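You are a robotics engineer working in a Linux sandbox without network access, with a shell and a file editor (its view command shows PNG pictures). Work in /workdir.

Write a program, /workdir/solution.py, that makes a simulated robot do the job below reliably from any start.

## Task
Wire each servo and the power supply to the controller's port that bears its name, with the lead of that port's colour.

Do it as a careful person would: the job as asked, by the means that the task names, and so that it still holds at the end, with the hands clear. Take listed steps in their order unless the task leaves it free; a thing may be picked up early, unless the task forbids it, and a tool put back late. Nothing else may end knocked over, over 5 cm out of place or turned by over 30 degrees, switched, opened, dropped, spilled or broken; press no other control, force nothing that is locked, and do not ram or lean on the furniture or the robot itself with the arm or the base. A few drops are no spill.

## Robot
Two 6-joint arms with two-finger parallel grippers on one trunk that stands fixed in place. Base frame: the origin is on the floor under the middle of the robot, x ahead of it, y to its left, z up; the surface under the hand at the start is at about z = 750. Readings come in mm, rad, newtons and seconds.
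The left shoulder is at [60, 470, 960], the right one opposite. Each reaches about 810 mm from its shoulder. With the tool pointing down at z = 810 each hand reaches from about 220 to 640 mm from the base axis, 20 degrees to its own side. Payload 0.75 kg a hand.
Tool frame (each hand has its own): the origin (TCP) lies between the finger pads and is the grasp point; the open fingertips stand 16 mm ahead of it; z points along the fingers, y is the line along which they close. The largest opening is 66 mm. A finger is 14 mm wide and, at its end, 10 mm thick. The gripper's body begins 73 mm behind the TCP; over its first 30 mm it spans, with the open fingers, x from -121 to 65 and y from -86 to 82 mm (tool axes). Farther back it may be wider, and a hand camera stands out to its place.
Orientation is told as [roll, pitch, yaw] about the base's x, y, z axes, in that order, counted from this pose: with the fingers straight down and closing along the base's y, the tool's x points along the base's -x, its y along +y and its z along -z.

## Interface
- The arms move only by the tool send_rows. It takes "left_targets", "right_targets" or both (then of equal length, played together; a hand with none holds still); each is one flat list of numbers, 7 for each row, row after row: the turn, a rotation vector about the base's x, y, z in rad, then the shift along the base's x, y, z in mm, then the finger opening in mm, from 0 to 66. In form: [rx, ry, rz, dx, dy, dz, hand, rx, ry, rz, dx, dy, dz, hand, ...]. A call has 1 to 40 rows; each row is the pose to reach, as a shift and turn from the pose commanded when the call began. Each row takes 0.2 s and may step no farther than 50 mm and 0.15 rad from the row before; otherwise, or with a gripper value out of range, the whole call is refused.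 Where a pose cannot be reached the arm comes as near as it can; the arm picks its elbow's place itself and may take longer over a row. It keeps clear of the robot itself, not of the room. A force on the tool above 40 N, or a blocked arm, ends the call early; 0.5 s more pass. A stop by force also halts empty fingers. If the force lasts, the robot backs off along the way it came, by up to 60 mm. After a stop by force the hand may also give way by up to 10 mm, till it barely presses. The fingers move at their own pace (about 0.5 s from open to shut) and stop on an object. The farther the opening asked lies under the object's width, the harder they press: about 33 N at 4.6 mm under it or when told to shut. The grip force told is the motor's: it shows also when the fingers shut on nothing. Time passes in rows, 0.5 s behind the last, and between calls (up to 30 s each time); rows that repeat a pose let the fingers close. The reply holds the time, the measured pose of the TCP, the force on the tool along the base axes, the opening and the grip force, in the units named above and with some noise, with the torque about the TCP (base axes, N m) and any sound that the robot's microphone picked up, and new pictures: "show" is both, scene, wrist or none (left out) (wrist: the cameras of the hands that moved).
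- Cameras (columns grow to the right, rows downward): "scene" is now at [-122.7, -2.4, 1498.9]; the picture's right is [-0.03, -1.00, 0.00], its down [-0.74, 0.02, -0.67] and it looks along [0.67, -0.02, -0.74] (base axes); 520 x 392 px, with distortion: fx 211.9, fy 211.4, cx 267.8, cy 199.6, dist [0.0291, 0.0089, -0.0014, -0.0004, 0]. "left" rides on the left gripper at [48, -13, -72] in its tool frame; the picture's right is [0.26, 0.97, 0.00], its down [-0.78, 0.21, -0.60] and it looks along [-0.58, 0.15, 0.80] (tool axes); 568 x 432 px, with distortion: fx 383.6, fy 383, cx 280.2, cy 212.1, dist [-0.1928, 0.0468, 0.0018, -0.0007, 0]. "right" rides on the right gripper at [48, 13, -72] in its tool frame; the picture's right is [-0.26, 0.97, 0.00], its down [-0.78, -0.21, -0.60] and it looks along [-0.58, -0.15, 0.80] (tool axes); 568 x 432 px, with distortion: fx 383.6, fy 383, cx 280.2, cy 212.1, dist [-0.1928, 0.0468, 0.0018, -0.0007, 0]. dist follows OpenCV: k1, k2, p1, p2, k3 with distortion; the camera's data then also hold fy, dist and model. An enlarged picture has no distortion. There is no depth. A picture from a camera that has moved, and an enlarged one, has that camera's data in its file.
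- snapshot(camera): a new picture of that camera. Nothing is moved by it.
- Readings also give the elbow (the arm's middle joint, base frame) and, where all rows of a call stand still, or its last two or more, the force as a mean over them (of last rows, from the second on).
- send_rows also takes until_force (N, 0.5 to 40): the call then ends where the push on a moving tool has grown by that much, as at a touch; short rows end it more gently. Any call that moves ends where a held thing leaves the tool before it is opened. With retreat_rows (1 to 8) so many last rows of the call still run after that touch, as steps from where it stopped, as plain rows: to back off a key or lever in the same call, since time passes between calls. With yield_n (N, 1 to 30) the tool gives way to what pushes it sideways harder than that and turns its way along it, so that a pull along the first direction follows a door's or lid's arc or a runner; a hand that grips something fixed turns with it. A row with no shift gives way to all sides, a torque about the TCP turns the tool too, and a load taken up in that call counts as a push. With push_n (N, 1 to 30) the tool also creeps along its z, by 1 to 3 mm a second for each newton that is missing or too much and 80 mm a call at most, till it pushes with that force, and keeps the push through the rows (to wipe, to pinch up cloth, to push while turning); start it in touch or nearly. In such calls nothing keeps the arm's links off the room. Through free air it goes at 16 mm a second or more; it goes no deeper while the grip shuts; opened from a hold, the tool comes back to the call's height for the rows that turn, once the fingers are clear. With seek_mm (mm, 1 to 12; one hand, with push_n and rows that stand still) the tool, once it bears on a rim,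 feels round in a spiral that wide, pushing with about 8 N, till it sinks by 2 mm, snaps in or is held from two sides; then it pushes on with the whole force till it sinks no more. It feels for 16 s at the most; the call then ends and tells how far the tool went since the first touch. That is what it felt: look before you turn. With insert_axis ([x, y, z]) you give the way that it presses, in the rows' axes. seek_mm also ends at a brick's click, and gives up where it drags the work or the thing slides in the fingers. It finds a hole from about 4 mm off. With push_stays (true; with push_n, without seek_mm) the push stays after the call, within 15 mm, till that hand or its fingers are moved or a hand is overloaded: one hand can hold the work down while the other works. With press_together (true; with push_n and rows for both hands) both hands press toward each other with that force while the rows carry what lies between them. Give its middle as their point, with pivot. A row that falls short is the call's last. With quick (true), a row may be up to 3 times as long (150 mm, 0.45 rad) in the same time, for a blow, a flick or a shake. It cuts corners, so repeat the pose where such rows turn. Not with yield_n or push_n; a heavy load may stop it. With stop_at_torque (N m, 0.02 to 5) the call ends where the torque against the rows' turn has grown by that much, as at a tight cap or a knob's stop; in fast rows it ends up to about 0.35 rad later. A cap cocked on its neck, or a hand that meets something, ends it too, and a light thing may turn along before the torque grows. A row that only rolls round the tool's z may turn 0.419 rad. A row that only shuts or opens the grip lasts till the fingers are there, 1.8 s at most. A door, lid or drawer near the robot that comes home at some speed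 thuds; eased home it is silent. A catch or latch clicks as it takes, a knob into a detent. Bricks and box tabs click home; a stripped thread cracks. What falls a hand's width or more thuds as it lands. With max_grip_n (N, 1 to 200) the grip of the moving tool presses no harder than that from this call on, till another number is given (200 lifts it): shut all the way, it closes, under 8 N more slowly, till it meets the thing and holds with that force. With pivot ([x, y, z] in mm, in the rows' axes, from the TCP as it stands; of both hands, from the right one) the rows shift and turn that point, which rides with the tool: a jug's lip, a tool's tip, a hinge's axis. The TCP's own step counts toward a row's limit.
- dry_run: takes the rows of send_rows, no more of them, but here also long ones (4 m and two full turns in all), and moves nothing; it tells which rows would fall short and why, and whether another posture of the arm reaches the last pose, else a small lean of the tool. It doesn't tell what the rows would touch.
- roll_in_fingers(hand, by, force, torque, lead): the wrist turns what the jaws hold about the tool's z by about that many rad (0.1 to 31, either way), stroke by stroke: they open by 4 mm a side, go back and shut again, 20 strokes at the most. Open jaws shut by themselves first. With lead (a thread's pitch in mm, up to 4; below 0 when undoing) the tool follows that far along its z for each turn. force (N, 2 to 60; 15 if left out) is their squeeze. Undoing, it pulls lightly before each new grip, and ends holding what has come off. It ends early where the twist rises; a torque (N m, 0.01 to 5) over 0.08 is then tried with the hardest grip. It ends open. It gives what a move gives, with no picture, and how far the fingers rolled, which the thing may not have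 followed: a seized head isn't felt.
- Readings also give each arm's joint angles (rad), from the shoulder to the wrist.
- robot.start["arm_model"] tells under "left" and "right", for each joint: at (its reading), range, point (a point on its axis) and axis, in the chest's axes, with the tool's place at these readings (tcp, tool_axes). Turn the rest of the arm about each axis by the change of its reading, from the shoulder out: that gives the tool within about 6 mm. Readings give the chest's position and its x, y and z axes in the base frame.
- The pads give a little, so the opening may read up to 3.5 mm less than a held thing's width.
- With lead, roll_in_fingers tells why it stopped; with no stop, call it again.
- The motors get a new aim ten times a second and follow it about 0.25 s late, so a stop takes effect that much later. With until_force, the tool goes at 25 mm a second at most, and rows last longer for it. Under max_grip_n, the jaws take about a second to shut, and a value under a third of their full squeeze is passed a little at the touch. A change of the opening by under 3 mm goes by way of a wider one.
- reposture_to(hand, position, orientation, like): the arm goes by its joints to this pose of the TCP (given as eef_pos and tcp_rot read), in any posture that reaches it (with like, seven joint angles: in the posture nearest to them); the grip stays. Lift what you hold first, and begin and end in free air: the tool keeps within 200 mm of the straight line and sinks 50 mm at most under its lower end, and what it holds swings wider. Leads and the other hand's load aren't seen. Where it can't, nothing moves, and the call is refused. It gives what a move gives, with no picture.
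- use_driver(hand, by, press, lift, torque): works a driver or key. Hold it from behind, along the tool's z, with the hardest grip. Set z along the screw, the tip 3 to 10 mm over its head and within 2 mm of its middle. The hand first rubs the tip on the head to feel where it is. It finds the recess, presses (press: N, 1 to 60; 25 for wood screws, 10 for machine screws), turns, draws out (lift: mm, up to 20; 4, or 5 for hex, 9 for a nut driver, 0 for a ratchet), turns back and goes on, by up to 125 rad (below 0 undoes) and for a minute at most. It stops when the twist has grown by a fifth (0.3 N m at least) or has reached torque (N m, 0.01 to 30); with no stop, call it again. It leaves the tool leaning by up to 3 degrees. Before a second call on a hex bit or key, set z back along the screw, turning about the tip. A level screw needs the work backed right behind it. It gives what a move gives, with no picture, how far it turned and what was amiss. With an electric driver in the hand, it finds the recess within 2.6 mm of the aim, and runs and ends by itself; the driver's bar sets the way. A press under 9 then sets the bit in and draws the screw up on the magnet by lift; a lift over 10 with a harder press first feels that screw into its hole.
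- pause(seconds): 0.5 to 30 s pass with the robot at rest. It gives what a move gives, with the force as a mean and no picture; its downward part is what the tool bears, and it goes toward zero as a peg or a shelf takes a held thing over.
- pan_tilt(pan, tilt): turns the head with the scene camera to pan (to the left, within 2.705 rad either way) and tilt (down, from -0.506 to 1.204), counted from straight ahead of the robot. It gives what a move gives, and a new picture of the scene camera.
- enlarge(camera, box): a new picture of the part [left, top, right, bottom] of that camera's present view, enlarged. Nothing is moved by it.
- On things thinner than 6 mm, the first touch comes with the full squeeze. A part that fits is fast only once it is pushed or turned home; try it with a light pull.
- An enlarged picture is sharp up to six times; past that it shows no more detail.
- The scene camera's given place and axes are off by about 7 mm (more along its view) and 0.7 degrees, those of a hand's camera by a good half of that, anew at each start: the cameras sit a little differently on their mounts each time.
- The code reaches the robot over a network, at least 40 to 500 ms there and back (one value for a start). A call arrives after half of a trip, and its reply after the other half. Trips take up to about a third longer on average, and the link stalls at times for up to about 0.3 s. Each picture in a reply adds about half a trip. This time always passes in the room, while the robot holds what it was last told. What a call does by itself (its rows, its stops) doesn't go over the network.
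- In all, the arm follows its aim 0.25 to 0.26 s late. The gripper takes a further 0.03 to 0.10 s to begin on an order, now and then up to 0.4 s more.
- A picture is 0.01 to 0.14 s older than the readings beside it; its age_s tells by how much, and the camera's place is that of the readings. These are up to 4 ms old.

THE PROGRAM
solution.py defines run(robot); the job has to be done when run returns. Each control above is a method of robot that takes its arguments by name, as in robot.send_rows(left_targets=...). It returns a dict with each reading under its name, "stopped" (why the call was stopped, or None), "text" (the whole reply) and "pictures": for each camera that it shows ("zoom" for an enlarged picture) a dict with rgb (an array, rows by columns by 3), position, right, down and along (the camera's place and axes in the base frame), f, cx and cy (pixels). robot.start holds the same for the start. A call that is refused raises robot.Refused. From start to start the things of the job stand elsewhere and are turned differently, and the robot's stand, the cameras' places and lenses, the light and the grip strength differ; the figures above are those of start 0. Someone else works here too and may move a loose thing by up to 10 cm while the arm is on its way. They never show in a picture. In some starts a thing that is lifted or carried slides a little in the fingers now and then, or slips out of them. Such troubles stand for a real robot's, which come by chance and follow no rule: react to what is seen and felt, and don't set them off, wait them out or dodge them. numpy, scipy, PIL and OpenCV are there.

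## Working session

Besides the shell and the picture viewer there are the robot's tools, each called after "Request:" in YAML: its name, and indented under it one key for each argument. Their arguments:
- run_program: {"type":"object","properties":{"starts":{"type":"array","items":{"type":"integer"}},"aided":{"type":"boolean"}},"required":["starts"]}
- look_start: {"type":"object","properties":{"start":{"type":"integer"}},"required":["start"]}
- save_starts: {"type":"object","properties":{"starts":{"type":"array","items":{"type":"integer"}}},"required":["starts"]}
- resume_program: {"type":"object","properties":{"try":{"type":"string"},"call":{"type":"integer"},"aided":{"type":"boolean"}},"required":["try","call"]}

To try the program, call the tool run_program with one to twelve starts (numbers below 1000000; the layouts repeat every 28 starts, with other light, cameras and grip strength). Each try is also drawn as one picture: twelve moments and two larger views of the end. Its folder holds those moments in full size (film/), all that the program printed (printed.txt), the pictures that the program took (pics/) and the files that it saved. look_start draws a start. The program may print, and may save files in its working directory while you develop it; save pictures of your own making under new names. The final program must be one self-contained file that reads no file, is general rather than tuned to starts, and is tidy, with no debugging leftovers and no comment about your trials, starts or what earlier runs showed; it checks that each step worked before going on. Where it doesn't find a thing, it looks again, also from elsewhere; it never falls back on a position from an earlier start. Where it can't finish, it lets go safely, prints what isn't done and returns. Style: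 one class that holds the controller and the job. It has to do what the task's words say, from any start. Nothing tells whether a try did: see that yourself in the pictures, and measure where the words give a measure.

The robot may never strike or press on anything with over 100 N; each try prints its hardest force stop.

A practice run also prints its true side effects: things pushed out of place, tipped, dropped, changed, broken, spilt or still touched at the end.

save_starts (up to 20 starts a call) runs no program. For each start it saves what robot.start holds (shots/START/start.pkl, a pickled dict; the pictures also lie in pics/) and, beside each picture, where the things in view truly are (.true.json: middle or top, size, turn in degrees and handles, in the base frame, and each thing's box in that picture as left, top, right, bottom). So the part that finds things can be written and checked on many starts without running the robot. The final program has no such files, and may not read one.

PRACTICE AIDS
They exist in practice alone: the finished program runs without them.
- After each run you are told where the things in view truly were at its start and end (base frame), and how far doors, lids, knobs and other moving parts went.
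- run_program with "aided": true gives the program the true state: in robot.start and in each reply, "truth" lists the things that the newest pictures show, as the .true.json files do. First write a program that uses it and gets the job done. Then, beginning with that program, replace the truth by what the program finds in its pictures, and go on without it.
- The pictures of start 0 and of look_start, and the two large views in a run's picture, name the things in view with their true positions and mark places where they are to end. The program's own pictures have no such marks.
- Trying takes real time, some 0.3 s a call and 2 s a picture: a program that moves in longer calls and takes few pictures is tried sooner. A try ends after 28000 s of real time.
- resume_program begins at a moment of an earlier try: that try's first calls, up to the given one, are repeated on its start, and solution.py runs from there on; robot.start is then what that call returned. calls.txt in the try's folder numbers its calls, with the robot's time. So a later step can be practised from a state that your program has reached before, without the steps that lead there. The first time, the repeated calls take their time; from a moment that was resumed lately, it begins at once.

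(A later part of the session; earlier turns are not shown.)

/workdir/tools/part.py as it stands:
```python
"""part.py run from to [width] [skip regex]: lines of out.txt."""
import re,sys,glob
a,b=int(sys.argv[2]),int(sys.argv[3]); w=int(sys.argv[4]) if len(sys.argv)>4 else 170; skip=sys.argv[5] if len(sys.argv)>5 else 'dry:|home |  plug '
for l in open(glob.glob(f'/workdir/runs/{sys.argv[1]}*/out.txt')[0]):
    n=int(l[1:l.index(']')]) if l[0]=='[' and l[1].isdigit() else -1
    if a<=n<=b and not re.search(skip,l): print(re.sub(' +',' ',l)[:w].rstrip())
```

Request:
run_program:
  starts: [7282,7283,7284,7286,7287,7291,7293,7296,7298,7300,7304,7306]

```text
start 7282: the program ran to its end; ended at 1306 s after 562 calls; force stops 0; side effects: none; picture: runs/028_start7282/film.png
truly, at the start (base frame, mm): green lead middle [323.0, 41.0, 753.0]; green plug middle [337.0, 275.0, 756.0], turned -4.0 degrees; green plug middle [301.0, -192.0, 756.0], turned 178.0 degrees; red lead middle [378.0, 174.0, 753.0]; red plug middle [376.0, 408.0, 756.0], turned 1.0 degrees; red plug middle [381.0, -61.0, 756.0], turned -179.0 degrees; yellow lead middle [299.0, 107.0, 753.0]; yellow plug middle [312.0, 341.0, 756.0], turned -4.0 degrees; yellow plug middle [318.0, -125.0, 757.0], turned -170.0 degrees; blue lead middle [249.0, 30.0, 753.0]; blue plug middle [258.0, 264.0, 756.0], turned -2.0 degrees; blue plug middle [241.0, -205.0, 756.0], turned 178.0 degrees; flat brush middle [620.0, 165.0, 754.0], turned -2.0 degrees; liner brush middle [615.0, 100.0, 753.0], turned 3.0 degrees; fat round brush middle [620.0, 35.0, 754.0], turned -1.0 degrees
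truly, at the end (base frame, mm): green lead middle [300.0, 1.0, 770.0]; green plug middle [408.0, 123.0, 796.0], turned -90.0 degrees; green plug middle [408.0, -115.0, 796.0], turned -90.0 degrees; red lead middle [302.0, 205.0, 772.0]; red plug middle [409.0, 335.0, 796.0], turned -90.0 degrees; red plug middle [409.0, 81.0, 796.0], turned -90.0 degrees; yellow lead middle [302.0, -92.0, 772.0]; yellow plug middle [408.0, 39.0, 796.0], turned -90.0 degrees; yellow plug middle [408.0, -220.0, 796.0], turned -90.0 degrees; blue lead middle [299.0, 112.0, 770.0]; blue plug middle [408.0, 225.0, 796.0], turned -90.0 degrees; blue plug middle [408.0, -3.0, 796.0], turned -90.0 degrees
truly, parts that move: black turntable turns from 0 (shut) to 360 (open) degrees: -0 at the start, -0 to -0 on the way, -0 at the end
All leads are plugged in.
steps 12 failed 0 short: [-0.1, 0.0, -0.2, -0.0, -0.2, 0.0, -0.2, -0.0]

start 7283: the program ran to its end; ended at 1455 s after 697 calls; force stops 0; side effects: none; picture: runs/028_start7283/film.png
truly, at the start (base frame, mm): green lead middle [456.0, -17.0, 753.0]; green plug middle [447.0, 217.0, 756.0], turned 2.0 degrees; green plug middle [464.0, -251.0, 756.0], turned -178.0 degrees; red lead middle [475.0, 72.0, 753.0]; red plug middle [466.0, 307.0, 756.0], turned 2.0 degrees; red plug middle [481.0, -162.0, 756.0], turned -180.0 degrees; yellow lead middle [498.0, -71.0, 753.0]; yellow plug middle [494.0, 163.0, 756.0], turned 0.0 degrees; yellow plug middle [497.0, -306.0, 756.0], turned 178.0 degrees; blue lead middle [408.0, -134.0, 753.0]; blue plug middle [360.0, 95.0, 756.0], turned 12.0 degrees; blue plug middle [456.0, -364.0, 756.0], turned -168.0 degrees; small canvas panel middle [733.0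, -288.0, 755.0], turned -92.0 degrees
truly, at the end (base frame, mm): green lead middle [400.0, -98.0, 771.0]; green plug middle [508.0, 23.0, 796.0], turned -90.0 degrees; green plug middle [508.0, -215.0, 796.0], turned -90.0 degrees; red lead middle [402.0, 105.0, 771.0]; red plug middle [509.0, 235.0, 796.0], turned -90.0 degrees; red plug middle [509.0, -19.0, 796.0], turned -89.0 degrees; yellow lead middle [403.0, -190.0, 771.0]; yellow plug middle [508.0, -61.0, 796.0], turned -90.0 degrees; yellow plug middle [508.0, -320.0, 796.0], turned -90.0 degrees; blue lead middle [400.0, 13.0, 769.0]; blue plug middle [508.0, 125.0, 797.0], turned -90.0 degrees; blue plug middle [508.0, -103.0, 796.0], turned -90.0 degrees
truly, parts that move: top drawer cabinet drawer slides from 0 (shut) to 455 (open) mm: 0 at the start, 0 to 0 on the way, 0 at the end; black turntable turns from 0 (shut) to 360 (open) degrees: -0 at the start, -0 to -0 on the way, -0 at the end
the fingers did not shut on the yellow cable alone; looking again
All leads are plugged in.
steps 15 failed 1 short: [-0.2, -0.3, -0.3, -0.3, -0.5, -0.2, -0.2, -0.2]

start 7284: the program ran to its end; ended at 1306 s after 599 calls; force stops 0; side effects: none; picture: runs/028_start7284/film.png
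truly, at the start (base frame, mm): green lead middle [354.0, -80.0, 753.0]; green plug middle [336.0, 154.0, 756.0], turned 5.0 degrees; green plug middle [373.0, -314.0, 756.0], turned -175.0 degrees; red lead middle [372.0, 36.0, 753.0]; red plug middle [360.0, 270.0, 756.0], turned 3.0 degrees; red plug middle [383.0, -199.0, 756.0], turned -177.0 degrees; yellow lead middle [304.0, 80.0, 753.0]; yellow plug middle [298.0, 314.0, 756.0], turned 2.0 degrees; yellow plug middle [311.0, -155.0, 756.0], turned -178.0 degrees; blue lead middle [274.0, -132.0, 753.0]; blue plug middle [283.0, 102.0, 756.0], turned -2.0 degrees; blue plug middle [265.0, -367.0, 756.0], turned 178.0 degrees
truly, at the end (base frame, mm): green lead middle [300.0, -96.0, 770.0]; green plug middle [408.0, 23.0, 796.0], turned -91.0 degrees; green plug middle [408.0, -215.0, 796.0], turned -90.0 degrees; red lead middle [302.0, 106.0, 771.0]; red plug middle [409.0, 235.0, 796.0], turned -90.0 degrees; red plug middle [409.0, -19.0, 796.0], turned -90.0 degrees; yellow lead middle [303.0, -193.0, 771.0]; yellow plug middle [408.0, -61.0, 796.0], turned -89.0 degrees; yellow plug middle [408.0, -320.0, 796.0], turned -90.0 degrees; blue lead middle [299.0, 12.0, 770.0]; blue plug middle [408.0, 125.0, 797.0], turned -90.0 degrees; blue plug middle [408.0, -103.0, 796.0], turned -90.0 degrees
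truly, parts that move: black turntable turns from 0 (shut) to 360 (open) degrees: -0 at the start, -0 to -0 on the way, -0 at the end
All leads are plugged in.
steps 13 failed 0 short: [-0.1, 0.0, 0.1, 0.1, -0.2, -0.2, 0.0, 0.1]

start 7286: the program ran to its end; ended at 1137 s after 565 calls; force stops 0; side effects: none; picture: runs/028_start7286/film.png
truly, at the start (base frame, mm): green lead middle [387.0, -1.0, 754.0]; green plug middle [409.0, 232.0, 757.0], turned -9.0 degrees; green plug middle [383.0, -235.0, 756.0], turned 179.0 degrees; red lead middle [395.0, 99.0, 754.0]; red plug middle [388.0, 334.0, 756.0], turned 4.0 degrees; red plug middle [413.0, -134.0, 756.0], turned -175.0 degrees; yellow lead middle [336.0, 155.0, 753.0]; yellow plug middle [331.0, 390.0, 756.0], turned 1.0 degrees; yellow plug middle [341.0, -79.0, 756.0], turned -179.0 degrees; blue lead middle [315.0, 1.0, 753.0]; blue plug middle [297.0, 235.0, 756.0], turned 5.0 degrees; blue plug middle [334.0, -232.0, 756.0], turned -175.0 degrees; flat brush middle [670.0, 165.0, 754.0], turned -2.0 degrees; liner brush middle [665.0, 100.0, 753.0], turned 3.0 degrees; small canvas panel middle [683.0, -188.0, 755.0], turned -92.0 degrees; small canvas panel middle [685.0, -185.0, 752.0], turned -88.0 degrees
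truly, at the end (base frame, mm): green lead middle [350.0, 3.0, 770.0]; green plug middle [458.0, 123.0, 796.0], turned -90.0 degrees; green plug middle [458.0, -115.0, 796.0], turned -90.0 degrees; red lead middle [352.0, 204.0, 772.0]; red plug middle [459.0, 335.0, 796.0], turned -90.0 degrees; red plug middle [458.0, 81.0, 796.0], turned -90.0 degrees; yellow lead middle [353.0, -93.0, 771.0]; yellow plug middle [458.0, 39.0, 796.0], turned -90.0 degrees; yellow plug middle [458.0, -220.0, 796.0], turned -90.0 degrees; blue lead middle [348.0, 106.0, 773.0]; blue plug middle [458.0, 225.0, 796.0], turned -90.0 degrees; blue plug middle [458.0, -3.0, 796.0], turned -90.0 degrees
truly, parts that move: top drawer cabinet drawer slides from 0 (shut) to 455 (open) mm: 0 at the start, 0 to 0 on the way, 0 at the end; black turntable turns from 0 (shut) to 360 (open) degrees: -0 at the start, -0 to -0 on the way, -0 at the end
All leads are plugged in.
steps 12 failed 0 short: [-0.4, -0.4, -0.4, -0.5, -0.4, -0.4, 0.0, -0.5]

start 7287: the program ran to its end; ended at 1279 s after 587 calls; force stops 1, the hardest at 40 N; side effects: none; picture: runs/028_start7287/film.png
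truly, at the start (base frame, mm): green lead middle [418.0, 86.0, 753.0]; green plug middle [434.0, 320.0, 756.0], turned -4.0 degrees; green plug middle [401.0, -148.0, 756.0], turned 176.0 degrees; red lead middle [487.0, 207.0, 753.0]; red plug middle [488.0, 442.0, 756.0], turned 0.0 degrees; red plug middle [486.0, -27.0, 756.0], turned 180.0 degrees; yellow lead middle [383.0, 163.0, 754.0]; yellow plug middle [349.0, 395.0, 756.0], turned 8.0 degrees; yellow plug middle [430.0, -67.0, 757.0], turned -165.0 degrees; blue lead middle [351.0, 60.0, 753.0]; blue plug middle [331.0, 292.0, 756.0], turned 11.0 degrees; blue plug middle [350.0, -174.0, 756.0], turned 179.0 degrees
truly, at the end (base frame, mm): green lead middle [400.0, 51.0, 770.0]; green plug middle [508.0, 173.0, 796.0], turned -90.0 degrees; green plug middle [508.0, -65.0, 796.0], turned -90.0 degrees; red lead middle [402.0, 255.0, 772.0]; red plug middle [509.0, 385.0, 797.0], turned -90.0 degrees; red plug middle [509.0, 131.0, 796.0], turned -90.0 degrees; yellow lead middle [402.0, -40.0, 773.0]; yellow plug middle [508.0, 89.0, 796.0], turned -90.0 degrees; yellow plug middle [508.0, -170.0, 796.0], turned -90.0 degrees; blue lead middle [398.0, 159.0, 772.0]; blue plug middle [508.0, 275.0, 797.0], turned -90.0 degrees; blue plug middle [508.0, 47.0, 796.0], turned -90.0 degrees
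truly, parts that move: top drawer cabinet drawer slides from 0 (shut) to 455 (open) mm: 0 at the start, 0 to 0 on the way, 0 at the end; black turntable turns from 0 (shut) to 360 (open) degrees: -0 at the start, -0 to -0 on the way, -0 at the end
All leads are plugged in.
steps 12 failed 0 short: [-0.4, -0.5, -0.4, -0.3, -0.3, -0.6, -0.3, -0.1]

start 7291: the program ran to its end; ended at 1453 s after 686 calls; force stops 0; side effects: none; picture: runs/028_start7291/film.png
truly, at the start (base frame, mm): green lead middle [395.0, 95.0, 753.0]; green plug middle [388.0, 329.0, 756.0], turned 2.0 degrees; green plug middle [402.0, -140.0, 756.0], turned -178.0 degrees; red lead middle [412.0, 193.0, 753.0]; red plug middle [413.0, 427.0, 756.0], turned -1.0 degrees; red plug middle [422.0, -42.0, 756.0], turned -176.0 degrees; yellow lead middle [323.0, 169.0, 753.0]; yellow plug middle [312.0, 404.0, 756.0], turned 0.0 degrees; yellow plug middle [333.0, -65.0, 756.0], turned -179.0 degrees; blue lead middle [343.0, 56.0, 753.0]; blue plug middle [345.0, 290.0, 756.0], turned -6.0 degrees; blue plug middle [353.0, -179.0, 756.0], turned -179.0 degrees; small canvas panel middle [683.0, -138.0, 755.0], turned -92.0 degrees; fat round brush middle [670.0, 85.0, 754.0], turned -1.0 degrees; small canvas panel middle [685.0, -135.0, 752.0], turned -88.0 degrees; flat brush middle [670.0, 215.0, 754.0], turned -2.0 degrees
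truly, at the end (base frame, mm): green lead middle [350.0, 52.0, 771.0]; green plug middle [458.0, 173.0, 797.0], turned -90.0 degrees; green plug middle [458.0, -65.0, 796.0], turned -90.0 degrees; red lead middle [352.0, 256.0, 772.0]; red plug middle [459.0, 385.0, 796.0], turned -90.0 degrees; red plug middle [459.0, 131.0, 796.0], turned -90.0 degrees; yellow lead middle [353.0, -43.0, 772.0]; yellow plug middle [458.0, 89.0, 796.0], turned -90.0 degrees; yellow plug middle [458.0, -170.0, 796.0], turned -90.0 degrees; blue lead middle [348.0, 158.0, 771.0]; blue plug middle [458.0, 275.0, 796.0], turned -90.0 degrees; blue plug middle [458.0, 47.0, 796.0], turned -90.0 degrees
truly, parts that move: top drawer cabinet drawer slides from 0 (shut) to 455 (open) mm: 0 at the start, 0 to 0 on the way, 0 at the end; black turntable turns from 0 (shut) to 360 (open) degrees: -0 at the start, -0 to -0 on the way, -0 at the end
the hand did not get where it was sent; looking again
the hand did not get where it was sent; looking again
All leads are plugged in.
steps 15 failed 2 short: [-0.4, -0.2, -0.3, -0.3, -0.2, 0.2, -0.7, 0.0]

start 7293: the program ran to its end; ended at 1601 s after 655 calls; force stops 0; side effects: none; picture: runs/028_start7293/film.png
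truly, at the start (base frame, mm): green lead middle [391.0, -92.0, 753.0]; green plug middle [386.0, 142.0, 756.0], turned 1.0 degrees; green plug middle [397.0, -326.0, 756.0], turned -179.0 degrees; red lead middle [418.0, 99.0, 753.0]; red plug middle [428.0, 334.0, 756.0], turned -2.0 degrees; red plug middle [408.0, -135.0, 756.0], turned 178.0 degrees; yellow lead middle [331.0, 56.0, 753.0]; yellow plug middle [317.0, 290.0, 756.0], turned 4.0 degrees; yellow plug middle [343.0, -178.0, 756.0], turned -177.0 degrees; blue lead middle [305.0, -60.0, 753.0]; blue plug middle [314.0, 174.0, 756.0], turned -1.0 degrees; blue plug middle [295.0, -295.0, 756.0], turned 178.0 degrees; liner brush middle [665.0, 50.0, 753.0], turned 3.0 degrees; flat brush middle [670.0, 115.0, 754.0], turned -2.0 degrees
truly, at the end (base frame, mm): green lead middle [351.0, -45.0, 770.0]; green plug middle [458.0, 73.0, 797.0], turned -90.0 degrees; green plug middle [458.0, -165.0, 796.0], turned -90.0 degrees; red lead middle [352.0, 156.0, 771.0]; red plug middle [459.0, 285.0, 796.0], turned -90.0 degrees; red plug middle [459.0, 31.0, 796.0], turned -90.0 degrees; yellow lead middle [353.0, -141.0, 770.0]; yellow plug middle [458.0, -11.0, 796.0], turned -90.0 degrees; yellow plug middle [458.0, -270.0, 795.0], turned -90.0 degrees; blue lead middle [349.0, 60.0, 770.0]; blue plug middle [458.0, 175.0, 797.0], turned -90.0 degrees; blue plug middle [458.0, -53.0, 796.0], turned -90.0 degrees
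truly, parts that move: top drawer cabinet drawer slides from 0 (shut) to 455 (open) mm: 0 at the start, 0 to 0 on the way, 0 at the end; black turntable turns from 0 (shut) to 360 (open) degrees: -0 at the start, -0 to -0 on the way, -0 at the end
the green plug sits badly in the fingers; looking again
All leads are plugged in.
steps 14 failed 1 short: [0.0, -0.1, -0.1, -0.3, 0.0, -0.4, -0.3, 0.7]

start 7296: the program ran to its end; ended at 1165 s after 571 calls; force stops 0; side effects: none; picture: runs/028_start7296/film.png
truly, at the start (base frame, mm): green lead middle [359.0, 19.0, 753.0]; green plug middle [355.0, 254.0, 756.0], turned 1.0 degrees; green plug middle [363.0, -215.0, 756.0], turned -179.0 degrees; red lead middle [391.0, 204.0, 753.0]; red plug middle [390.0, 438.0, 756.0], turned 0.0 degrees; red plug middle [393.0, -31.0, 756.0], turned -180.0 degrees; yellow lead middle [279.0, 221.0, 753.0]; yellow plug middle [260.0, 455.0, 756.0], turned 5.0 degrees; yellow plug middle [298.0, -13.0, 756.0], turned -175.0 degrees; blue lead middle [260.0, 81.0, 753.0]; blue plug middle [239.0, 314.0, 756.0], turned 5.0 degrees; blue plug middle [280.0, -153.0, 756.0], turned -175.0 degrees; flat brush middle [620.0, 215.0, 754.0], turned -2.0 degrees; liner brush middle [615.0, 150.0, 753.0], turned 3.0 degrees
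truly, at the end (base frame, mm): green lead middle [300.0, 53.0, 771.0]; green plug middle [408.0, 173.0, 797.0], turned -90.0 degrees; green plug middle [408.0, -65.0, 796.0], turned -90.0 degrees; red lead middle [302.0, 256.0, 771.0]; red plug middle [409.0, 385.0, 796.0], turned -90.0 degrees; red plug middle [409.0, 131.0, 796.0], turned -90.0 degrees; yellow lead middle [303.0, -43.0, 771.0]; yellow plug middle [408.0, 89.0, 796.0], turned -90.0 degrees; yellow plug middle [408.0, -170.0, 796.0], turned -90.0 degrees; blue lead middle [299.0, 159.0, 770.0]; blue plug middle [408.0, 275.0, 796.0], turned -90.0 degrees; blue plug middle [408.0, 47.0, 796.0], turned -90.0 degrees
truly, parts that move: black turntable turns from 0 (shut) to 360 (open) degrees: -0 at the start, -0 to -0 on the way, -0 at the end
All leads are plugged in.
steps 11 failed 0 short: [-0.1, -0.1, -0.2, -0.4, -0.4, -0.1, -0.4, -0.1]

start 7298: the program ran to its end; ended at 1214 s after 611 calls; force stops 0; side effects: none; picture: runs/028_start7298/film.png
truly, at the start (base frame, mm): green lead middle [335.0, 17.0, 753.0]; green plug middle [327.0, 251.0, 756.0], turned 2.0 degrees; green plug middle [344.0, -218.0, 756.0], turned -178.0 degrees; red lead middle [379.0, 159.0, 753.0]; red plug middle [367.0, 393.0, 756.0], turned 3.0 degrees; red plug middle [392.0, -76.0, 756.0], turned -177.0 degrees; yellow lead middle [299.0, 197.0, 753.0]; yellow plug middle [324.0, 430.0, 756.0], turned -6.0 degrees; yellow plug middle [275.0, -36.0, 756.0], turned 175.0 degrees; blue lead middle [270.0, 21.0, 753.0]; blue plug middle [274.0, 255.0, 756.0], turned -1.0 degrees; blue plug middle [268.0, -214.0, 756.0], turned 179.0 degrees; fat round brush middle [620.0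, 35.0, 754.0], turned -1.0 degrees; small canvas panel middle [633.0, -188.0, 755.0], turned -92.0 degrees; small canvas panel middle [635.0, -185.0, 752.0], turned -88.0 degrees; liner brush middle [615.0, 100.0, 753.0], turned 3.0 degrees
truly, at the end (base frame, mm): green lead middle [300.0, 3.0, 771.0]; green plug middle [408.0, 123.0, 796.0], turned -90.0 degrees; green plug middle [408.0, -115.0, 796.0], turned -90.0 degrees; red lead middle [302.0, 206.0, 772.0]; red plug middle [409.0, 335.0, 796.0], turned -90.0 degrees; red plug middle [409.0, 81.0, 796.0], turned -90.0 degrees; yellow lead middle [303.0, -93.0, 771.0]; yellow plug middle [408.0, 39.0, 796.0], turned -90.0 degrees; yellow plug middle [408.0, -220.0, 796.0], turned -90.0 degrees; blue lead middle [299.0, 112.0, 770.0]; blue plug middle [408.0, 225.0, 797.0], turned -90.0 degrees; blue plug middle [408.0, -3.0, 796.0], turned -90.0 degrees
truly, parts that move: black turntable turns from 0 (shut) to 360 (open) degrees: -0 at the start, -0 to -0 on the way, -0 at the end
the hand did not get where it was sent; looking again
All leads are plugged in.
steps 13 failed 1 short: [-0.0, -0.1, -0.1, -0.3, -0.5, -0.1, -0.2, -0.0]

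start 7300: the program ran to its end; ended at 1325 s after 605 calls; force stops 0; side effects: none; picture: runs/028_start7300/film.png
truly, at the start (base frame, mm): green lead middle [382.0, 15.0, 753.0]; green plug middle [405.0, 248.0, 756.0], turned -6.0 degrees; green plug middle [360.0, -218.0, 756.0], turned 174.0 degrees; red lead middle [423.0, 169.0, 753.0]; red plug middle [423.0, 403.0, 756.0], turned 0.0 degrees; red plug middle [422.0, -66.0, 756.0], turned 180.0 degrees; yellow lead middle [341.0, 182.0, 753.0]; yellow plug middle [343.0, 417.0, 756.0], turned 0.0 degrees; yellow plug middle [340.0, -52.0, 756.0], turned 180.0 degrees; blue lead middle [317.0, 7.0, 753.0]; blue plug middle [315.0, 242.0, 756.0], turned 0.0 degrees; blue plug middle [318.0, -227.0, 756.0], turned -180.0 degrees; fat round brush middle [670.0, 85.0, 754.0], turned -1.0 degrees; small canvas panel middle [683.0, -138.0, 755.0], turned -92.0 degrees; liner brush middle [665.0, 150.0, 753.0], turned 3.0 degrees; small canvas panel middle [685.0, -135.0, 752.0], turned -88.0 degrees
truly, at the end (base frame, mm): green lead middle [350.0, 53.0, 772.0]; green plug middle [458.0, 173.0, 797.0], turned -90.0 degrees; green plug middle [458.0, -65.0, 796.0], turned -90.0 degrees; red lead middle [352.0, 255.0, 772.0]; red plug middle [459.0, 385.0, 797.0], turned -90.0 degrees; red plug middle [459.0, 131.0, 796.0], turned -90.0 degrees; yellow lead middle [353.0, -43.0, 772.0]; yellow plug middle [458.0, 89.0, 796.0], turned -90.0 degrees; yellow plug middle [458.0, -170.0, 796.0], turned -90.0 degrees; blue lead middle [348.0, 160.0, 771.0]; blue plug middle [458.0, 275.0, 797.0], turned -90.0 degrees; blue plug middle [457.0, 47.0, 796.0], turned -91.0 degrees
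truly, parts that move: top drawer cabinet drawer slides from 0 (shut) to 455 (open) mm: 0 at the start, 0 to 0 on the way, 0 at the end; black turntable turns from 0 (shut) to 360 (open) degrees: -0 at the start, -0 to -0 on the way, -0 at the end
All leads are plugged in.
steps 12 failed 0 short: [0.6, -0.4, -0.2, -0.6, -0.4, -0.3, -0.3, -0.3]

start 7304: the program ran to its end; ended at 1248 s after 636 calls; force stops 0; side effects: none; picture: runs/028_start7304/film.png
truly, at the start (base frame, mm): green lead middle [411.0, -16.0, 753.0]; green plug middle [418.0, 218.0, 756.0], turned -2.0 degrees; green plug middle [404.0, -251.0, 756.0], turned 178.0 degrees; red lead middle [480.0, -14.0, 753.0]; red plug middle [477.0, 221.0, 756.0], turned 1.0 degrees; red plug middle [482.0, -248.0, 756.0], turned -179.0 degrees; yellow lead middle [381.0, 110.0, 753.0]; yellow plug middle [383.0, 345.0, 756.0], turned -1.0 degrees; yellow plug middle [378.0, -124.0, 756.0], turned 179.0 degrees; blue lead middle [353.0, -13.0, 753.0]; blue plug middle [346.0, 222.0, 756.0], turned 2.0 degrees; blue plug middle [359.0, -247.0, 756.0], turned -178.0 degrees
truly, at the end (base frame, mm): green lead middle [400.0, -46.0, 770.0]; green plug middle [508.0, 73.0, 797.0], turned -90.0 degrees; green plug middle [508.0, -165.0, 796.0], turned -90.0 degrees; red lead middle [403.0, 158.0, 771.0]; red plug middle [509.0, 285.0, 797.0], turned -90.0 degrees; red plug middle [509.0, 31.0, 796.0], turned -90.0 degrees; yellow lead middle [403.0, -142.0, 771.0]; yellow plug middle [508.0, -11.0, 796.0], turned -90.0 degrees; yellow plug middle [508.0, -270.0, 796.0], turned -90.0 degrees; blue lead middle [399.0, 62.0, 770.0]; blue plug middle [508.0, 175.0, 797.0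], turned -90.0 degrees; blue plug middle [507.0, -53.0, 796.0], turned -90.0 degrees
truly, parts that move: top drawer cabinet drawer slides from 0 (shut) to 455 (open) mm: 0 at the start, 0 to 0 on the way, 0 at the end; black turntable turns from 0 (shut) to 360 (open) degrees: -0 at the start, -0 to -0 on the way, -0 at the end
the yellow plug sits badly in the fingers; looking again
All leads are plugged in.
steps 14 failed 1 short: [0.8, -0.4, -0.4, -0.6, -0.5, -0.5, -0.0, -0.4]

start 7306: the program ran to its end; ended at 1419 s after 657 calls; force stops 0; side effects: none; picture: runs/028_start7306/film.png
truly, at the start (base frame, mm): green lead middle [421.0, 100.0, 753.0]; green plug middle [420.0, 334.0, 756.0], turned 0.0 degrees; green plug middle [423.0, -135.0, 756.0], turned -180.0 degrees; red lead middle [462.0, 198.0, 753.0]; red plug middle [460.0, 433.0, 756.0], turned 1.0 degrees; red plug middle [464.0, -37.0, 756.0], turned -179.0 degrees; yellow lead middle [371.0, 202.0, 753.0]; yellow plug middle [341.0, 433.0, 756.0], turned -1.0 degrees; yellow plug middle [402.0, -29.0, 756.0], turned 175.0 degrees; blue lead middle [361.0, 92.0, 754.0]; blue plug middle [372.0, 327.0, 756.0], turned -1.0 degrees; blue plug middle [361.0, -141.0, 756.0], turned 178.0 degrees
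truly, at the end (base frame, mm): green lead middle [400.0, 52.0, 771.0]; green plug middle [508.0, 173.0, 796.0], turned -90.0 degrees; green plug middle [508.0, -65.0, 796.0], turned -90.0 degrees; red lead middle [402.0, 255.0, 772.0]; red plug middle [509.0, 385.0, 796.0], turned -90.0 degrees; red plug middle [509.0, 131.0, 796.0], turned -90.0 degrees; yellow lead middle [403.0, -42.0, 772.0]; yellow plug middle [508.0, 89.0, 796.0], turned -90.0 degrees; yellow plug middle [508.0, -170.0, 796.0], turned -90.0 degrees; blue lead middle [399.0, 159.0, 771.0]; blue plug middle [508.0, 275.0, 797.0], turned -90.0 degrees; blue plug middle [508.0, 47.0, 796.0], turned -90.0 degrees
truly, parts that move: top drawer cabinet drawer slides from 0 (shut) to 455 (open) mm: 0 at the start, 0 to 0 on the way, 0 at the end; black turntable turns from 0 (shut) to 360 (open) degrees: -0 at the start, -0 to -0 on the way, -0 at the end
the yellow plug sits badly in the fingers; looking again
All leads are plugged in.
steps 13 failed 1 short: [-0.2, -0.3, -0.2, -0.4, -0.4, 0.1, -0.2, -0.2]
```

```bash
cd /workdir/tools; python3 sum.py 028 2>/dev/null | cut -c1-900 | head -40; for r in 7293 7300 7304; do echo == $r; grep -h "home" ../runs/028_start$r/out.txt | awk '{k=$3" "$4; gsub(/\[/,"",$0); n=split($0,a," "); printf "%s %s %s\n", $3,$4,$5}' | awk '{a[$1" "$2]=a[$1" "$2]" "$3} END{for(k in a)print k":"a[k]}' | sort; done
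```

```text
== 028_start7282 All leads are plugged in. steps 12 failed 0 short: [-0.1, 0.0, -0.2, -0.0, -0.2, 0.0, -0.2, -0.0]
 [34]fingers0.72
[55] move L b-166,205>165 (11,0,0,1) 3.2 => move L (11,8,0,1) 3.8 lay[-145. 905. 8.5] [ 0. 0. 90.] HIDDEN blue
[96] move L y-111,282>-21 (22,0,0,1) 3.2 lay[-95. 905. 8.5] [ 0. 0. 90.] HIDDEN blue
[131] move L r-47,349>275 (11,-8,0,1) 4.3 w=15.8 lay[-55. 875. 8.5] [ 1.2 0. 90. ] HIDDEN blue
[166] conn R g-122,-252>-175 (18,0,0,1) 0.1 snap HIDDEN blue
[213] conn L g-94,176>63 (18,0,0,1) 0.0 snap HIDDEN blue
[259] move L y-82,430>-280 (33,0,0,1) 4.5 lay[-115. -100. 8.5] [ 0. 0. -105.] HIDDEN blue
[292] conn R y-115,-100>-280 (13,0,15,0) 0.8 snap HIDDEN blue
[341] conn L y-130,107>-21 (18,0,0,1) 0.0 snap HIDDEN blue
[387] conn L b-161,429>-63 (23,0,0,1) 0.4 snap
[430] conn L b-165,323>165 (18,0,0,1) 0.6 => conn L (18,8,0,1) 1.0 w=16.1 snap
[476] conn L r-47,398>21 (18,0,0,1) 0.0 snap
[521] conn L r-85,412>275 (18,0,0,1) 1.4 snap
== 028_start7283 All leads are plugged in. steps 15 failed 1 short: [-0.2, -0.3, -0.3, -0.3, -0.5, -0.2, -0.2, -0.2]
 [14]fingers0.32
[63] move L g-76,258>63 (0,0,0,1) 3.5 lay[-95. 905. 8.5] [ 0. 0. 90.]
[101] move L b-163,136>166 (11,0,-15,0) 3.6 lay[-145. 905. 8.5] [ 0. 0. 90.]
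[137] move L r-57,348>276 (11,-8,0,1) 3.8 lay[-55. 905. 8.5] [ 0.3 0. 90. ]
[180] drag R y-23,-211>-280 (30,0,50,'pinch') 7.2[-109.  -15.    0.] w=0.0 [208]!! the fingers did not shut on the yellow cable alone
[220] drag R y-26,-221>-280 (30,0,50,'pinch') 7.7[-108.5  -18.     0. ] w=2.9
[253] conn R y-76,-228>-280 (18,0,0,1) 0.2 snap
[299] conn R y-57,89>-21 (28,0,-15,0) 1.0 snap
[348] move L g-91,442>-175 (33,0,0,1) 4.4 lay[-155. -10. 8.5] [ 0. 0. -90.]
[381] conn R g-157,-12>-175 (13,0,0,1) 1.1 => conn R (18,0,0,1) 1.0 snap
[429] conn L g-139,213>63 (33,0,0,1) 0.6 snap
[471] move L b-170,445>-63 (33,0,0,1) 4.4 lay[-115. -100. 8.5] [ 0. 0. -60.]
[505] conn R b-115,-98>-63 (18,0,0,1) 0.0 snap
[551] conn L b-168,317>166 (18,0,0,1) 0.1 snap
[602] conn L r-51,441>21 (33,0,0,-7) 1.9 snap
[652] conn L r-87,411>276 (18,0,0,1) 0.0 snap
== 028_start7284 All leads are plugged in. steps 13 failed 0 short: [-0.1, 0.0, 0.1, 0.1, -0.2, -0.2, 0.0, 0.1]
 [34]fingers0.4
[62] move L b-140,143>165 (0,0,0,1) 3.5 lay[-145. 905. 8.5] [ 0. 0. 90.]
[95] move L g-88,194>63 (0,0,0,1) 3.5 lay[-95. 905. 8.5] [ 0. 0. 90.]
[128] move L r-63,311>275 (0,0,0,1) 3.5 lay[-55. 905. 8.5] [ 0.3 0. 90. ]
[168] conn R y-113,-114>-280 (13,0,0,-3) 0.8 snap
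[212] conn R y-139,108>-21 (18,0,0,1) 0.0 snap
[257] move L g-92,441>-175 (33,0,0,1) 4.4 lay[-135. 5. 8.5] [ 0. 0. -105.]
[291] conn R g-135,7>-175 (13,0,15,0) 1.0 snap
== 7293
blue -63.0: 0.3 0. 0. -0.
blue 165.2: 0.5 0.4 0.4
green -175.2: 0.1 0. 0. -0. -0. -0. -0.
green 63.0: 0.3 0.3 0.3 0.3 0.3 0.3
red 21.0: 0.2 0.1
red 275.2: 0.3
yellow -21.0: 0.2 0.2 0.2 0.1 0.1 0.1 0.1 0. 0.1 0.1
yellow -280.0: -0.7 -0.7 -0.7 -0.7 -0.7 -0.7 -0.7 -0.7 -0.7 -0.7 -0.7
== 7300
blue -63.0: -0.2 -0.4 -0.6 -0.6
blue 165.2: 0.7 0.5 0.4
green -175.2: 0.5 0.3 0.3 0.3 0.3 0.3
green 63.0: 0.7 0.6 0.6 0.6 0.6
red 21.0: 0.5 0.2
red 275.2: 0.3
yellow -21.0: 0.6 0.5 0.4 0.5 0.4 0.4 0.4 0.4
yellow -280.4: 0.5 0.3 0.3 0.3 0.3 0.3 0.3 0.3 0.3
== 7304
blue -63.0: -0.7 -0.8 -0.8 -0.8
blue 165.2: 0.6 0.4 0.5
green -175.2: 0.6 0.5 0.5 0.4 0.5 0.4 0.4
green 63.0: 0.6 0.6 0.6 0.6 0.6 0.6
red 21.0: 0.5 0.4
red 275.2: 0.
yellow -21.0: 0.6 0.5 0.5 0.4 0.4 0.4 0.4 0.4 0.4
yellow -280.0: 0.7 0.5 0.5 0.5 0.5 0.5 0.5 0.5 0.5 0.5
```

```bash
cd /workdir/tools; python3 sum.py 028 | grep -n "==\|!!\|NOSNAP\|STOP\|pop\|drag\|reseat" | cut -c1-260; for r in 7293:yellow 7300:blue 7304:blue; do echo == $r; grep -h "DO connect.*${r#*:}\|pushed\|pulled\|relaxed\|NOTE" ../runs/028_start${r%:*}/out.txt | grep -A4 "DO connect" | head -12 | cut -c1-200; done
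```

```text
1:== 028_start7282 All leads are plugged in. steps 12 failed 0 short: [-0.1, 0.0, -0.2, -0.0, -0.2, 0.0, -0.2, -0.0]
15:== 028_start7283 All leads are plugged in. steps 15 failed 1 short: [-0.2, -0.3, -0.3, -0.3, -0.5, -0.2, -0.2, -0.2]
20:[180] drag R y-23,-211>-280 (30,0,50,'pinch') 7.2[-109.  -15.    0.] w=0.0 [208]!! the fingers did not shut on the yellow cable alone
21:[220] drag R y-26,-221>-280 (30,0,50,'pinch') 7.7[-108.5  -18.     0. ] w=2.9
32:== 028_start7284 All leads are plugged in. steps 13 failed 0 short: [-0.1, 0.0, 0.1, 0.1, -0.2, -0.2, 0.0, 0.1]
47:== 028_start7286 All leads are plugged in. steps 12 failed 0 short: [-0.4, -0.4, -0.4, -0.5, -0.4, -0.4, 0.0, -0.5]
60:== 028_start7287 All leads are plugged in. steps 12 failed 0 short: [-0.4, -0.5, -0.4, -0.3, -0.3, -0.6, -0.3, -0.1]
73:== 028_start7291 All leads are plugged in. steps 15 failed 2 short: [-0.4, -0.2, -0.3, -0.3, -0.2, 0.2, -0.7, 0.0]
79:[281] move L g-77,438>-175 (33,0,0,1) 4.1 => move L (33,0,0,1,hi) 4.9 [292]!! the hand did not get where it was sent HIDDEN red HIDDEN green HIDDEN blue
80:[307] move L g-77,438>-175 (33,0,0,1) 6.1 => move L (33,0,0,-3) 6.4 [317]!! the hand did not get where it was sent HIDDEN red HIDDEN green HIDDEN blue
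81:[334] drag L g-79,483>-175 (0,0,0,'pinch') 7.6[-22.7  50.1   0. ] w=2.7 HIDDEN red HIDDEN green HIDDEN blue
89:== 028_start7293 All leads are plugged in. steps 14 failed 1 short: [0.0, -0.1, -0.1, -0.3, 0.0, -0.4, -0.3, 0.7]
96:[296] conn R g-86,-130>-175 (18,0,0,1) 0.0 [319]!! the green plug sits badly in the fingers lay[ -75. -175. 8.5] [ 0. 0. -30.]
104:== 028_start7296 All leads are plugged in. steps 11 failed 0 short: [-0.1, -0.1, -0.2, -0.4, -0.4, -0.1, -0.4, -0.1]
110:[286] conn L g-93,436>-175 (33,0,0,1) 1.4 [316]NOSNAP snap HIDDEN blue
116:== 028_start7298 All leads are plugged in. steps 13 failed 1 short: [-0.0, -0.1, -0.1, -0.3, -0.5, -0.1, -0.2, -0.0]
122:[274] move L g-79,436>-176 (33,0,0,1) 4.4 [284]!! the hand did not get where it was sent HIDDEN blue
130:== 028_start7300 All leads are plugged in. steps 12 failed 0 short: [0.6, -0.4, -0.2, -0.6, -0.4, -0.3, -0.3, -0.3]
143:== 028_start7304 All leads are plugged in. steps 14 failed 1 short: [0.8, -0.4, -0.4, -0.6, -0.5, -0.5, -0.0, -0.4]
147:[156] conn R y-145,-134>-280 (18,0,0,1) 0.0 [184]!! the yellow plug sits badly in the fingers lay[ -75. -280. 8.5] [ 0. 0. -30.]
158:== 028_start7306 All leads are plugged in. steps 13 failed 1 short: [-0.2, -0.3, -0.2, -0.4, -0.4, 0.1, -0.2, -0.2]
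163:[182] conn R y-122,-139>-280 (13,8,15,0) 2.1 [204]!! the yellow plug sits badly in the fingers lay[-105. -205. 8.5] [ 0. 0. -60.] HIDDEN red HIDDEN green HIDDEN blue
== 7293:yellow
[174] DO connect right yellow [-130.1 -188.     7. ] -> -280.0 (18, 0, 0, 1, False) 0.24 
[199]    NOTE: the right tool went since the first touch: [5.7, 0.1, 0.4] | heard: snap | stopped in row 2 (right hand): it sank and bears again, or is held from two sides;  [-1.3, -0.5, 1.9]
[199]   pushed [ -15.  -279.3   46.4] [-1.3 -0.5  1.9]
[202]   pulled; short 0.3 [7.4, 2.4, 0.0]
[220] DO connect right yellow [-160.5  111.9    5.5] -> -21.0 (28, 0, 0, 1, False) 0.38 
[249]    NOTE: the right tool went since the first touch: [8.2, -1.3, 0.7] | heard: snap | stopped in row 2 (right hand): it sank and bears again, or is held from two sides;  [-1.0, -2.1, 0.8]
[249]   pushed [-15.  -20.2  47.4] [-1.  -2.1  0.8]
[252]   pulled; short 0.52 [6.3, 6.9, 0.3]
[368]    NOTE: the right tool went since the first touch: [6.7, -0.2, 0.4] | heard: snap | stopped in row 2 (right hand): it sank and bears again, or is held from two sides;  [-3.4, -2.2, 6.1]
== 7300:blue
[423] DO connect left blue [-162.9  415.2    5.7] -> -63.0 (18, 0, 0, 1, False) 0.0 
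[446]    NOTE: the left tool went since the first touch: [6.6, 0.7, 0.4] | heard: snap | stopped in row 2 (left hand): it sank and bears again, or is held from two sides;  [0.4, -0.1, 2.3]
[446]   pushed [-14.4 -63.8  46.5] [ 0.4 -0.1  2.3]
[449]   pulled; short -0.18 [7.4, -8.5, 1.8]
[470] DO connect left blue [-166.   324.4    6.1] -> 165.2 (18, 0, 0, 1, False) 0.76 
[493]    NOTE: the left tool went since the first touch: [5.4, 0.1, 0.3] | heard: snap | stopped in row 2 (left hand): it sank and bears again, or is held from two sides;  [-2.5, 0.1, 5.1]
[493]   pushed [-13.6 165.2  46.1] [-2.5  0.1  5.1]
[496]   pulled; short -0.85 [5.6, -3.0, 0.3]
[544]    NOTE: the left tool went since the first touch: [6.0, -0.1, 0.2] | heard: snap | stopped in row 2 (left hand): it sank and bears again, or is held from two sides;  [-1.9, 1.3, 1.8]
== 7304:blue
[461] DO connect right blue [ -74.7 -117.9    7.6] -> -63.0 (28, 0, 0, 1, False) 0.27 
[485]    NOTE: the right tool went since the first touch: [7.0, -1.0, 0.8] | heard: snap | stopped in row 2 (right hand): it sank and bears again, or is held from two sides;  [-5.7, -8.4, -3.1]
[485]   pushed [-15.1 -62.8  46.6] [-5.7 -8.4 -3.1]
[488]   pulled; short 1.82 [5.7, 4.9, -0.7]
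[505] DO connect left blue [-156.8  305.1    6.4] -> 165.2 (18, 0, 0, 1, False) 0.0 
[529]    NOTE: the left tool went since the first touch: [7.1, 0.6, 0.4] | heard: snap | stopped in row 2 (left hand): it sank and bears again, or is held from two sides;  [-0.2, -0.2, 4.0]
[529]   pushed [-14.2 165.   46.2] [-0.2 -0.2  4. ]
[532]   pulled; short -0.13 [7.1, -4.8, -0.5]
[579]    NOTE: the left tool went since the first touch: [6.2, -0.2, 0.2] | heard: snap | stopped in row 2 (left hand): it sank and bears again, or is held from two sides;  [-4.8, 5.9, 1.7]
```

```bash
cd /workdir/tools; python3 part.py 028_start7293 300 322 170 learn; echo; python3 part.py 028_start7304 166 185 170 learn;  echo; python3 part.py 028_start7306 192 205 170 learn; echo; python3 part.py 028_start7291 281 294 170; echo; python3 part.py 028_start7298 274 286 170
```

```text
[301] see green [ -87.1 -131.8 8.1] [ -0.3 7.5 -71.4] 77 0.99
[302] option connect green [ -87.1 -131.8] right (18, 0, 0, 1, False) 0.0
[304] go right [ -90.9 -119.5 77.6] n 1 miss [-0. -0.2 0.2 -0.5 1.6 -0.4] F [4.9, 5.7, -2.3]
[304] DO connect right green [ -87.1 -131.8 8.1] -> -175.2 (18, 0, 0, 1, False) 0.0
[306] run_up right [ -88.6 -127. 35.3] gain 1 miss [ 0.1 -0.1 0.1 0.5 1.4 2. ] F [-0.8, -0.1, 2.0]
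[308] see green [ -87.1 -133.6 6.3] [ -2.8 6.2 -70.9] 70 0.9
[310] go right [ -87.8 -131.3 18.8] n 1 miss [ 0. 0.2 0.1 -0.6 1. 0.6] F [1.0, 0.4, 2.6]
[311] closed 14.9 before [ 0.9 -0.3 11.9] [-2.7 16.7 0.1]
[313] go right [ -89.5 -127.5 46.7] n 1 miss [ 0.1 -0.3 0.1 0.4 -1.4 -0.9] F [0.1, -0.5, -4.5]
[315] held [ 1.6 -0. 11.1] [-0.7 15.7 -0.1] 44 0.83 at [ -89.5 -126.2 36.9] w 14.9
[315] route [(-89, -125, 89), (-78, -133, 89), (-68, -142, 89)] [0. 0.1 0.1 0.2 0.2]
[317] go right [ -68.1 -175.3 89.2] n 0 miss [-0.4 0.2 0. -0.3 0.4 -0.5] F [6.7, 6.0, -2.5]
[319] held [ 1.7 -0. 11.4] [-0.6 14.4 -0.3] 37 0.69 at [ -66.5 -175.7 78.3] w 14.8
[319] held [ 2.7 0. 11. ] [-0.1 9.6 0.8] 49 0.91 at [ -67.5 -175.6 78.3] w 14.8
[319] TROUBLE the green plug sits badly in the fingers
[320] go right [ -67.9 -176. 89.6] n 0 miss [ 0. 0.1 0. 0.2 0.1 -0.3] F [5.6, 4.3, -2.3]
[321] lay down at [ -75. -175. 8.5] [ 0. 0. -30.] tool [ -74.3 -175.5 19.8] 0.82
[321] route [(-75, -176, 89), (-75, -175, 89), (-74, -176, 89)] [0. 0.1 0.1 0.2 0.2]

[166] see yellow [-144.7 -135.6 6.2] [ -0.3 -0.3 -90.1] 75 0.96
[167] go right [-144.7 -131.6 18.2] n 0 miss [ 0.1 0.1 0.1 -0.5 0.2 -0.3] F [1.1, 1.4, 2.1]
[168] closed 14.9 before [ 0.3 -0.5 12.8] [-0.4 17.8 0.1]
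[170] go right [-144.1 -122.9 46.6] n 1 miss [ 0.5 -0.3 -0.1 0.3 -0.5 -0.2] F [2.6, 1.5, -4.5]
[172] held [ 0. 0. 12.7] [-0. 18.6 0. ] 47 0.98 at [-144.3 -126. 35.1] w 14.9
[172] route [(-144, -137, 112), (-144, -181, 112)] [0. 0.1 0.1 0.2 0.2]
[174] go right [ -70.6 -280. 90.1] n 0 miss [-0.2 -0.3 -0.4 -0.4 0.5 -0.9] F [5.7, 3.7, -3.5]
[176] held [-0.6 -0. 12. ] [ 0.2 18. -0.4] 15 0.0 at [ -66. -280.6 79.8] w 14.9
[176] held [ 2.7 -0. 12.2] [90.4 3.8 -2.9] 35 0.45 at [ -69. -280.6 78.5] w 14.9
[176] held [-1.9 -0.1 15.1] [-3.2 10.4 -5. ] 36 0.73 at [ -63.8 -280.7 77.2] w 14.9
[178] go right [ -53.2 -280.9 60.7] n 1 miss [-0.1 0. -0.1 0. -0.8 -0.3] F [-5.5, -2.8, 0.4]
[179] run_up right [ -41.2 -280.9 60.7] gain 1 miss [-0.1 -0. 0. 1.2 0.1 0.4] F [-5.1, -2.3, 0.1]
[181] held [-2.7 0. 16.4] [-0.1 9. -1.6] 23 0.64 at [ -36.6 -279.8 44.8] w 14.9
[181] held [ 2.7 -0. 12.3] [90.6 2.9 -2.7] 38 0.49 at [ -42.7 -280.5 47.8] w 14.9
[181] held [-1.8 -0.1 15.2] [-4. 9.1 -4.5] 36 0.77 at [ -37.7 -280.1 45.8] w 14.9
[182] run_up right [ -33.7 -281.1 60.9] gain 1 miss [-0. 0.2 -0.1 -0.6 0.3 0.6] F [-5.7, -2.5, 1.8]
[184] held [-1.9 0. 15.5] [ 0.1 9.3 -0.4] 14 0.0 at [ -28.6 -280.1 45.4] w 14.8
[184] held [-0.2 0. 15.4] [ 0.6 -3.9 -1.5] 33 1.0 at [ -30.3 -280.2 45.3] w 14.8
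[184] TROUBLE the yellow plug sits badly in the fingers
[185] go right [ -60. -281.3 60.3] n 0 miss [ 0.3 -1. 0. -1.1 1.5 7.5] F [7.4, 2.8, -2.4]

[193] run_up right [-127.3 -137.1 34.2] gain 0.7 miss [-0. -0.1 -0.1 -0.3 0.4 0.6] F [0.3, 1.4, 2.1]
[195] see yellow [-121.5 -144.1 3.6] [ 4.1 -3.6 -94.7] 73 0.94
[199] go right [-124.2 -140.9 19.7] n 3 miss [ 0.2 -0.1 -0.1 0.2 1. 0.9] F [-6.3, -9.2, 2.3]
[200] closed 15.1 before [ 0.9 0.5 15.6] [ -6.8 7.2 -14.6]
[202] go right [-129.3 -135.7 47.8] n 1 miss [-0.4 0.1 0.3 0.2 -1.6 -0.1] F [3.9, 6.3, -2.8]
[204] held [ 1.9 -0. 11.5] [0.9 8.5 0.1] 53 1.0 at [-127.8 -134.4 36.8] w 15.0
[204] TROUBLE the yellow plug sits badly in the fingers
[205] go right [-129.4 -134. 48.3] n 0 miss [-0. 0. 0. -0. -0.2 -0.6] F [3.3, 5.7, -3.3]

[281] option move_plug green [-77.3 438. ] left (33, 0, 0, 1, False) 4.12
[281] STEP move_plug left green [-77.3 438. 6.4] -> -175.2 (33, 0, 0, 1, False) 4.12 t 580.9
[282] go left [-80.5 477.2 145. ] n 0 miss [ 0.5 0. -0.7 3.2 -3.9 -3.3] F [-2.8, -1.6, 1.4]
[283] go left [-80.5 477.2 65.5] n 0 miss [ 0.2 0.7 0.1 -2. -0.3 -1.7] F [1.0, 0.8, 2.8]
[285] see green [-74.5 433.4 6.5] [ 1.9 0.1 -84.9] 78 1.0
[286] option move_plug green [-74.5 433.4] left (33, 0, 0, 1, True) 4.92
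[287] go left [-78. 472.5 69.7] n 0 miss [ 0.1 -0.6 0.1 0.2 0.7 3.6] F [3.3, 3.0, -0.3]
[287] DO move_plug left green [-74.5 433.4 6.5] -> -175.2 (33, 0, 0, 1, True) 4.92
[289] run_up left [-75.9 449.2 33.6] gain 1 miss [ 0. 0. 0.1 -0. -1.2 0.1] F [1.6, 1.4, 1.9]
[291] see green [-75.1 434. 7.3] [ -0.9 -0.5 -85.7] 75 0.96
[292] go left [-75.6 441.7 21. ] n 0 miss [ 0.2 1.1 -0.6 -1.1 -6.4 -7.3] F [-5.0, 5.4, 22.8]
[292] TROUBLE the hand did not get where it was sent

[274] option move_plug green [-79.4 435.6] left (33, 0, 0, 1, False) 4.39
[274] STEP move_plug left green [-79.4 435.6 6.5] -> -175.6 (33, 0, 0, 1, False) 4.39 t 540.2
[275] go left [-80.6 474.9 145. ] n 0 miss [ 0.2 0. -0.6 1. -3.8 -4.9] F [-1.7, -1.1, 1.0]
[276] go left [-80.6 474.9 65.5] n 0 miss [ 0.2 0. 0.3 -1.2 0.1 -1.2] F [0.3, 0.6, 2.9]
[278] see green [-78. 432.3 6.3] [ 1.2 -0.5 -86.8] 78 1.0
[279] option move_plug green [-78. 432.3] left (33, 0, 0, 1, False) 4.39
[280] go left [-80.2 471.5 65.5] n 0 miss [ 0.3 -0. 0.2 0.2 -0.7 2.1] F [2.8, 1.8, -0.5]
[280] DO move_plug left green [-78. 432.3 6.3] -> -175.6 (33, 0, 0, 1, False) 4.39
[281] run_up left [-78.9 448.2 29.4] gain 1 miss [-0.4 0.5 -0.3 -1.5 -0.3 -1.7] F [1.1, 0.5, 2.3]
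[283] see green [-77.9 433.6 7.5] [ -1.1 -0.5 -87.4] 77 0.99
[284] go left [-78.2 441.3 17.7] n 0 miss [ 0.2 1.5 -0.7 -0.8 -6.1 -10.1] F [-9.1, 7.1, 33.2]
[284] TROUBLE the hand did not get where it was sent
```

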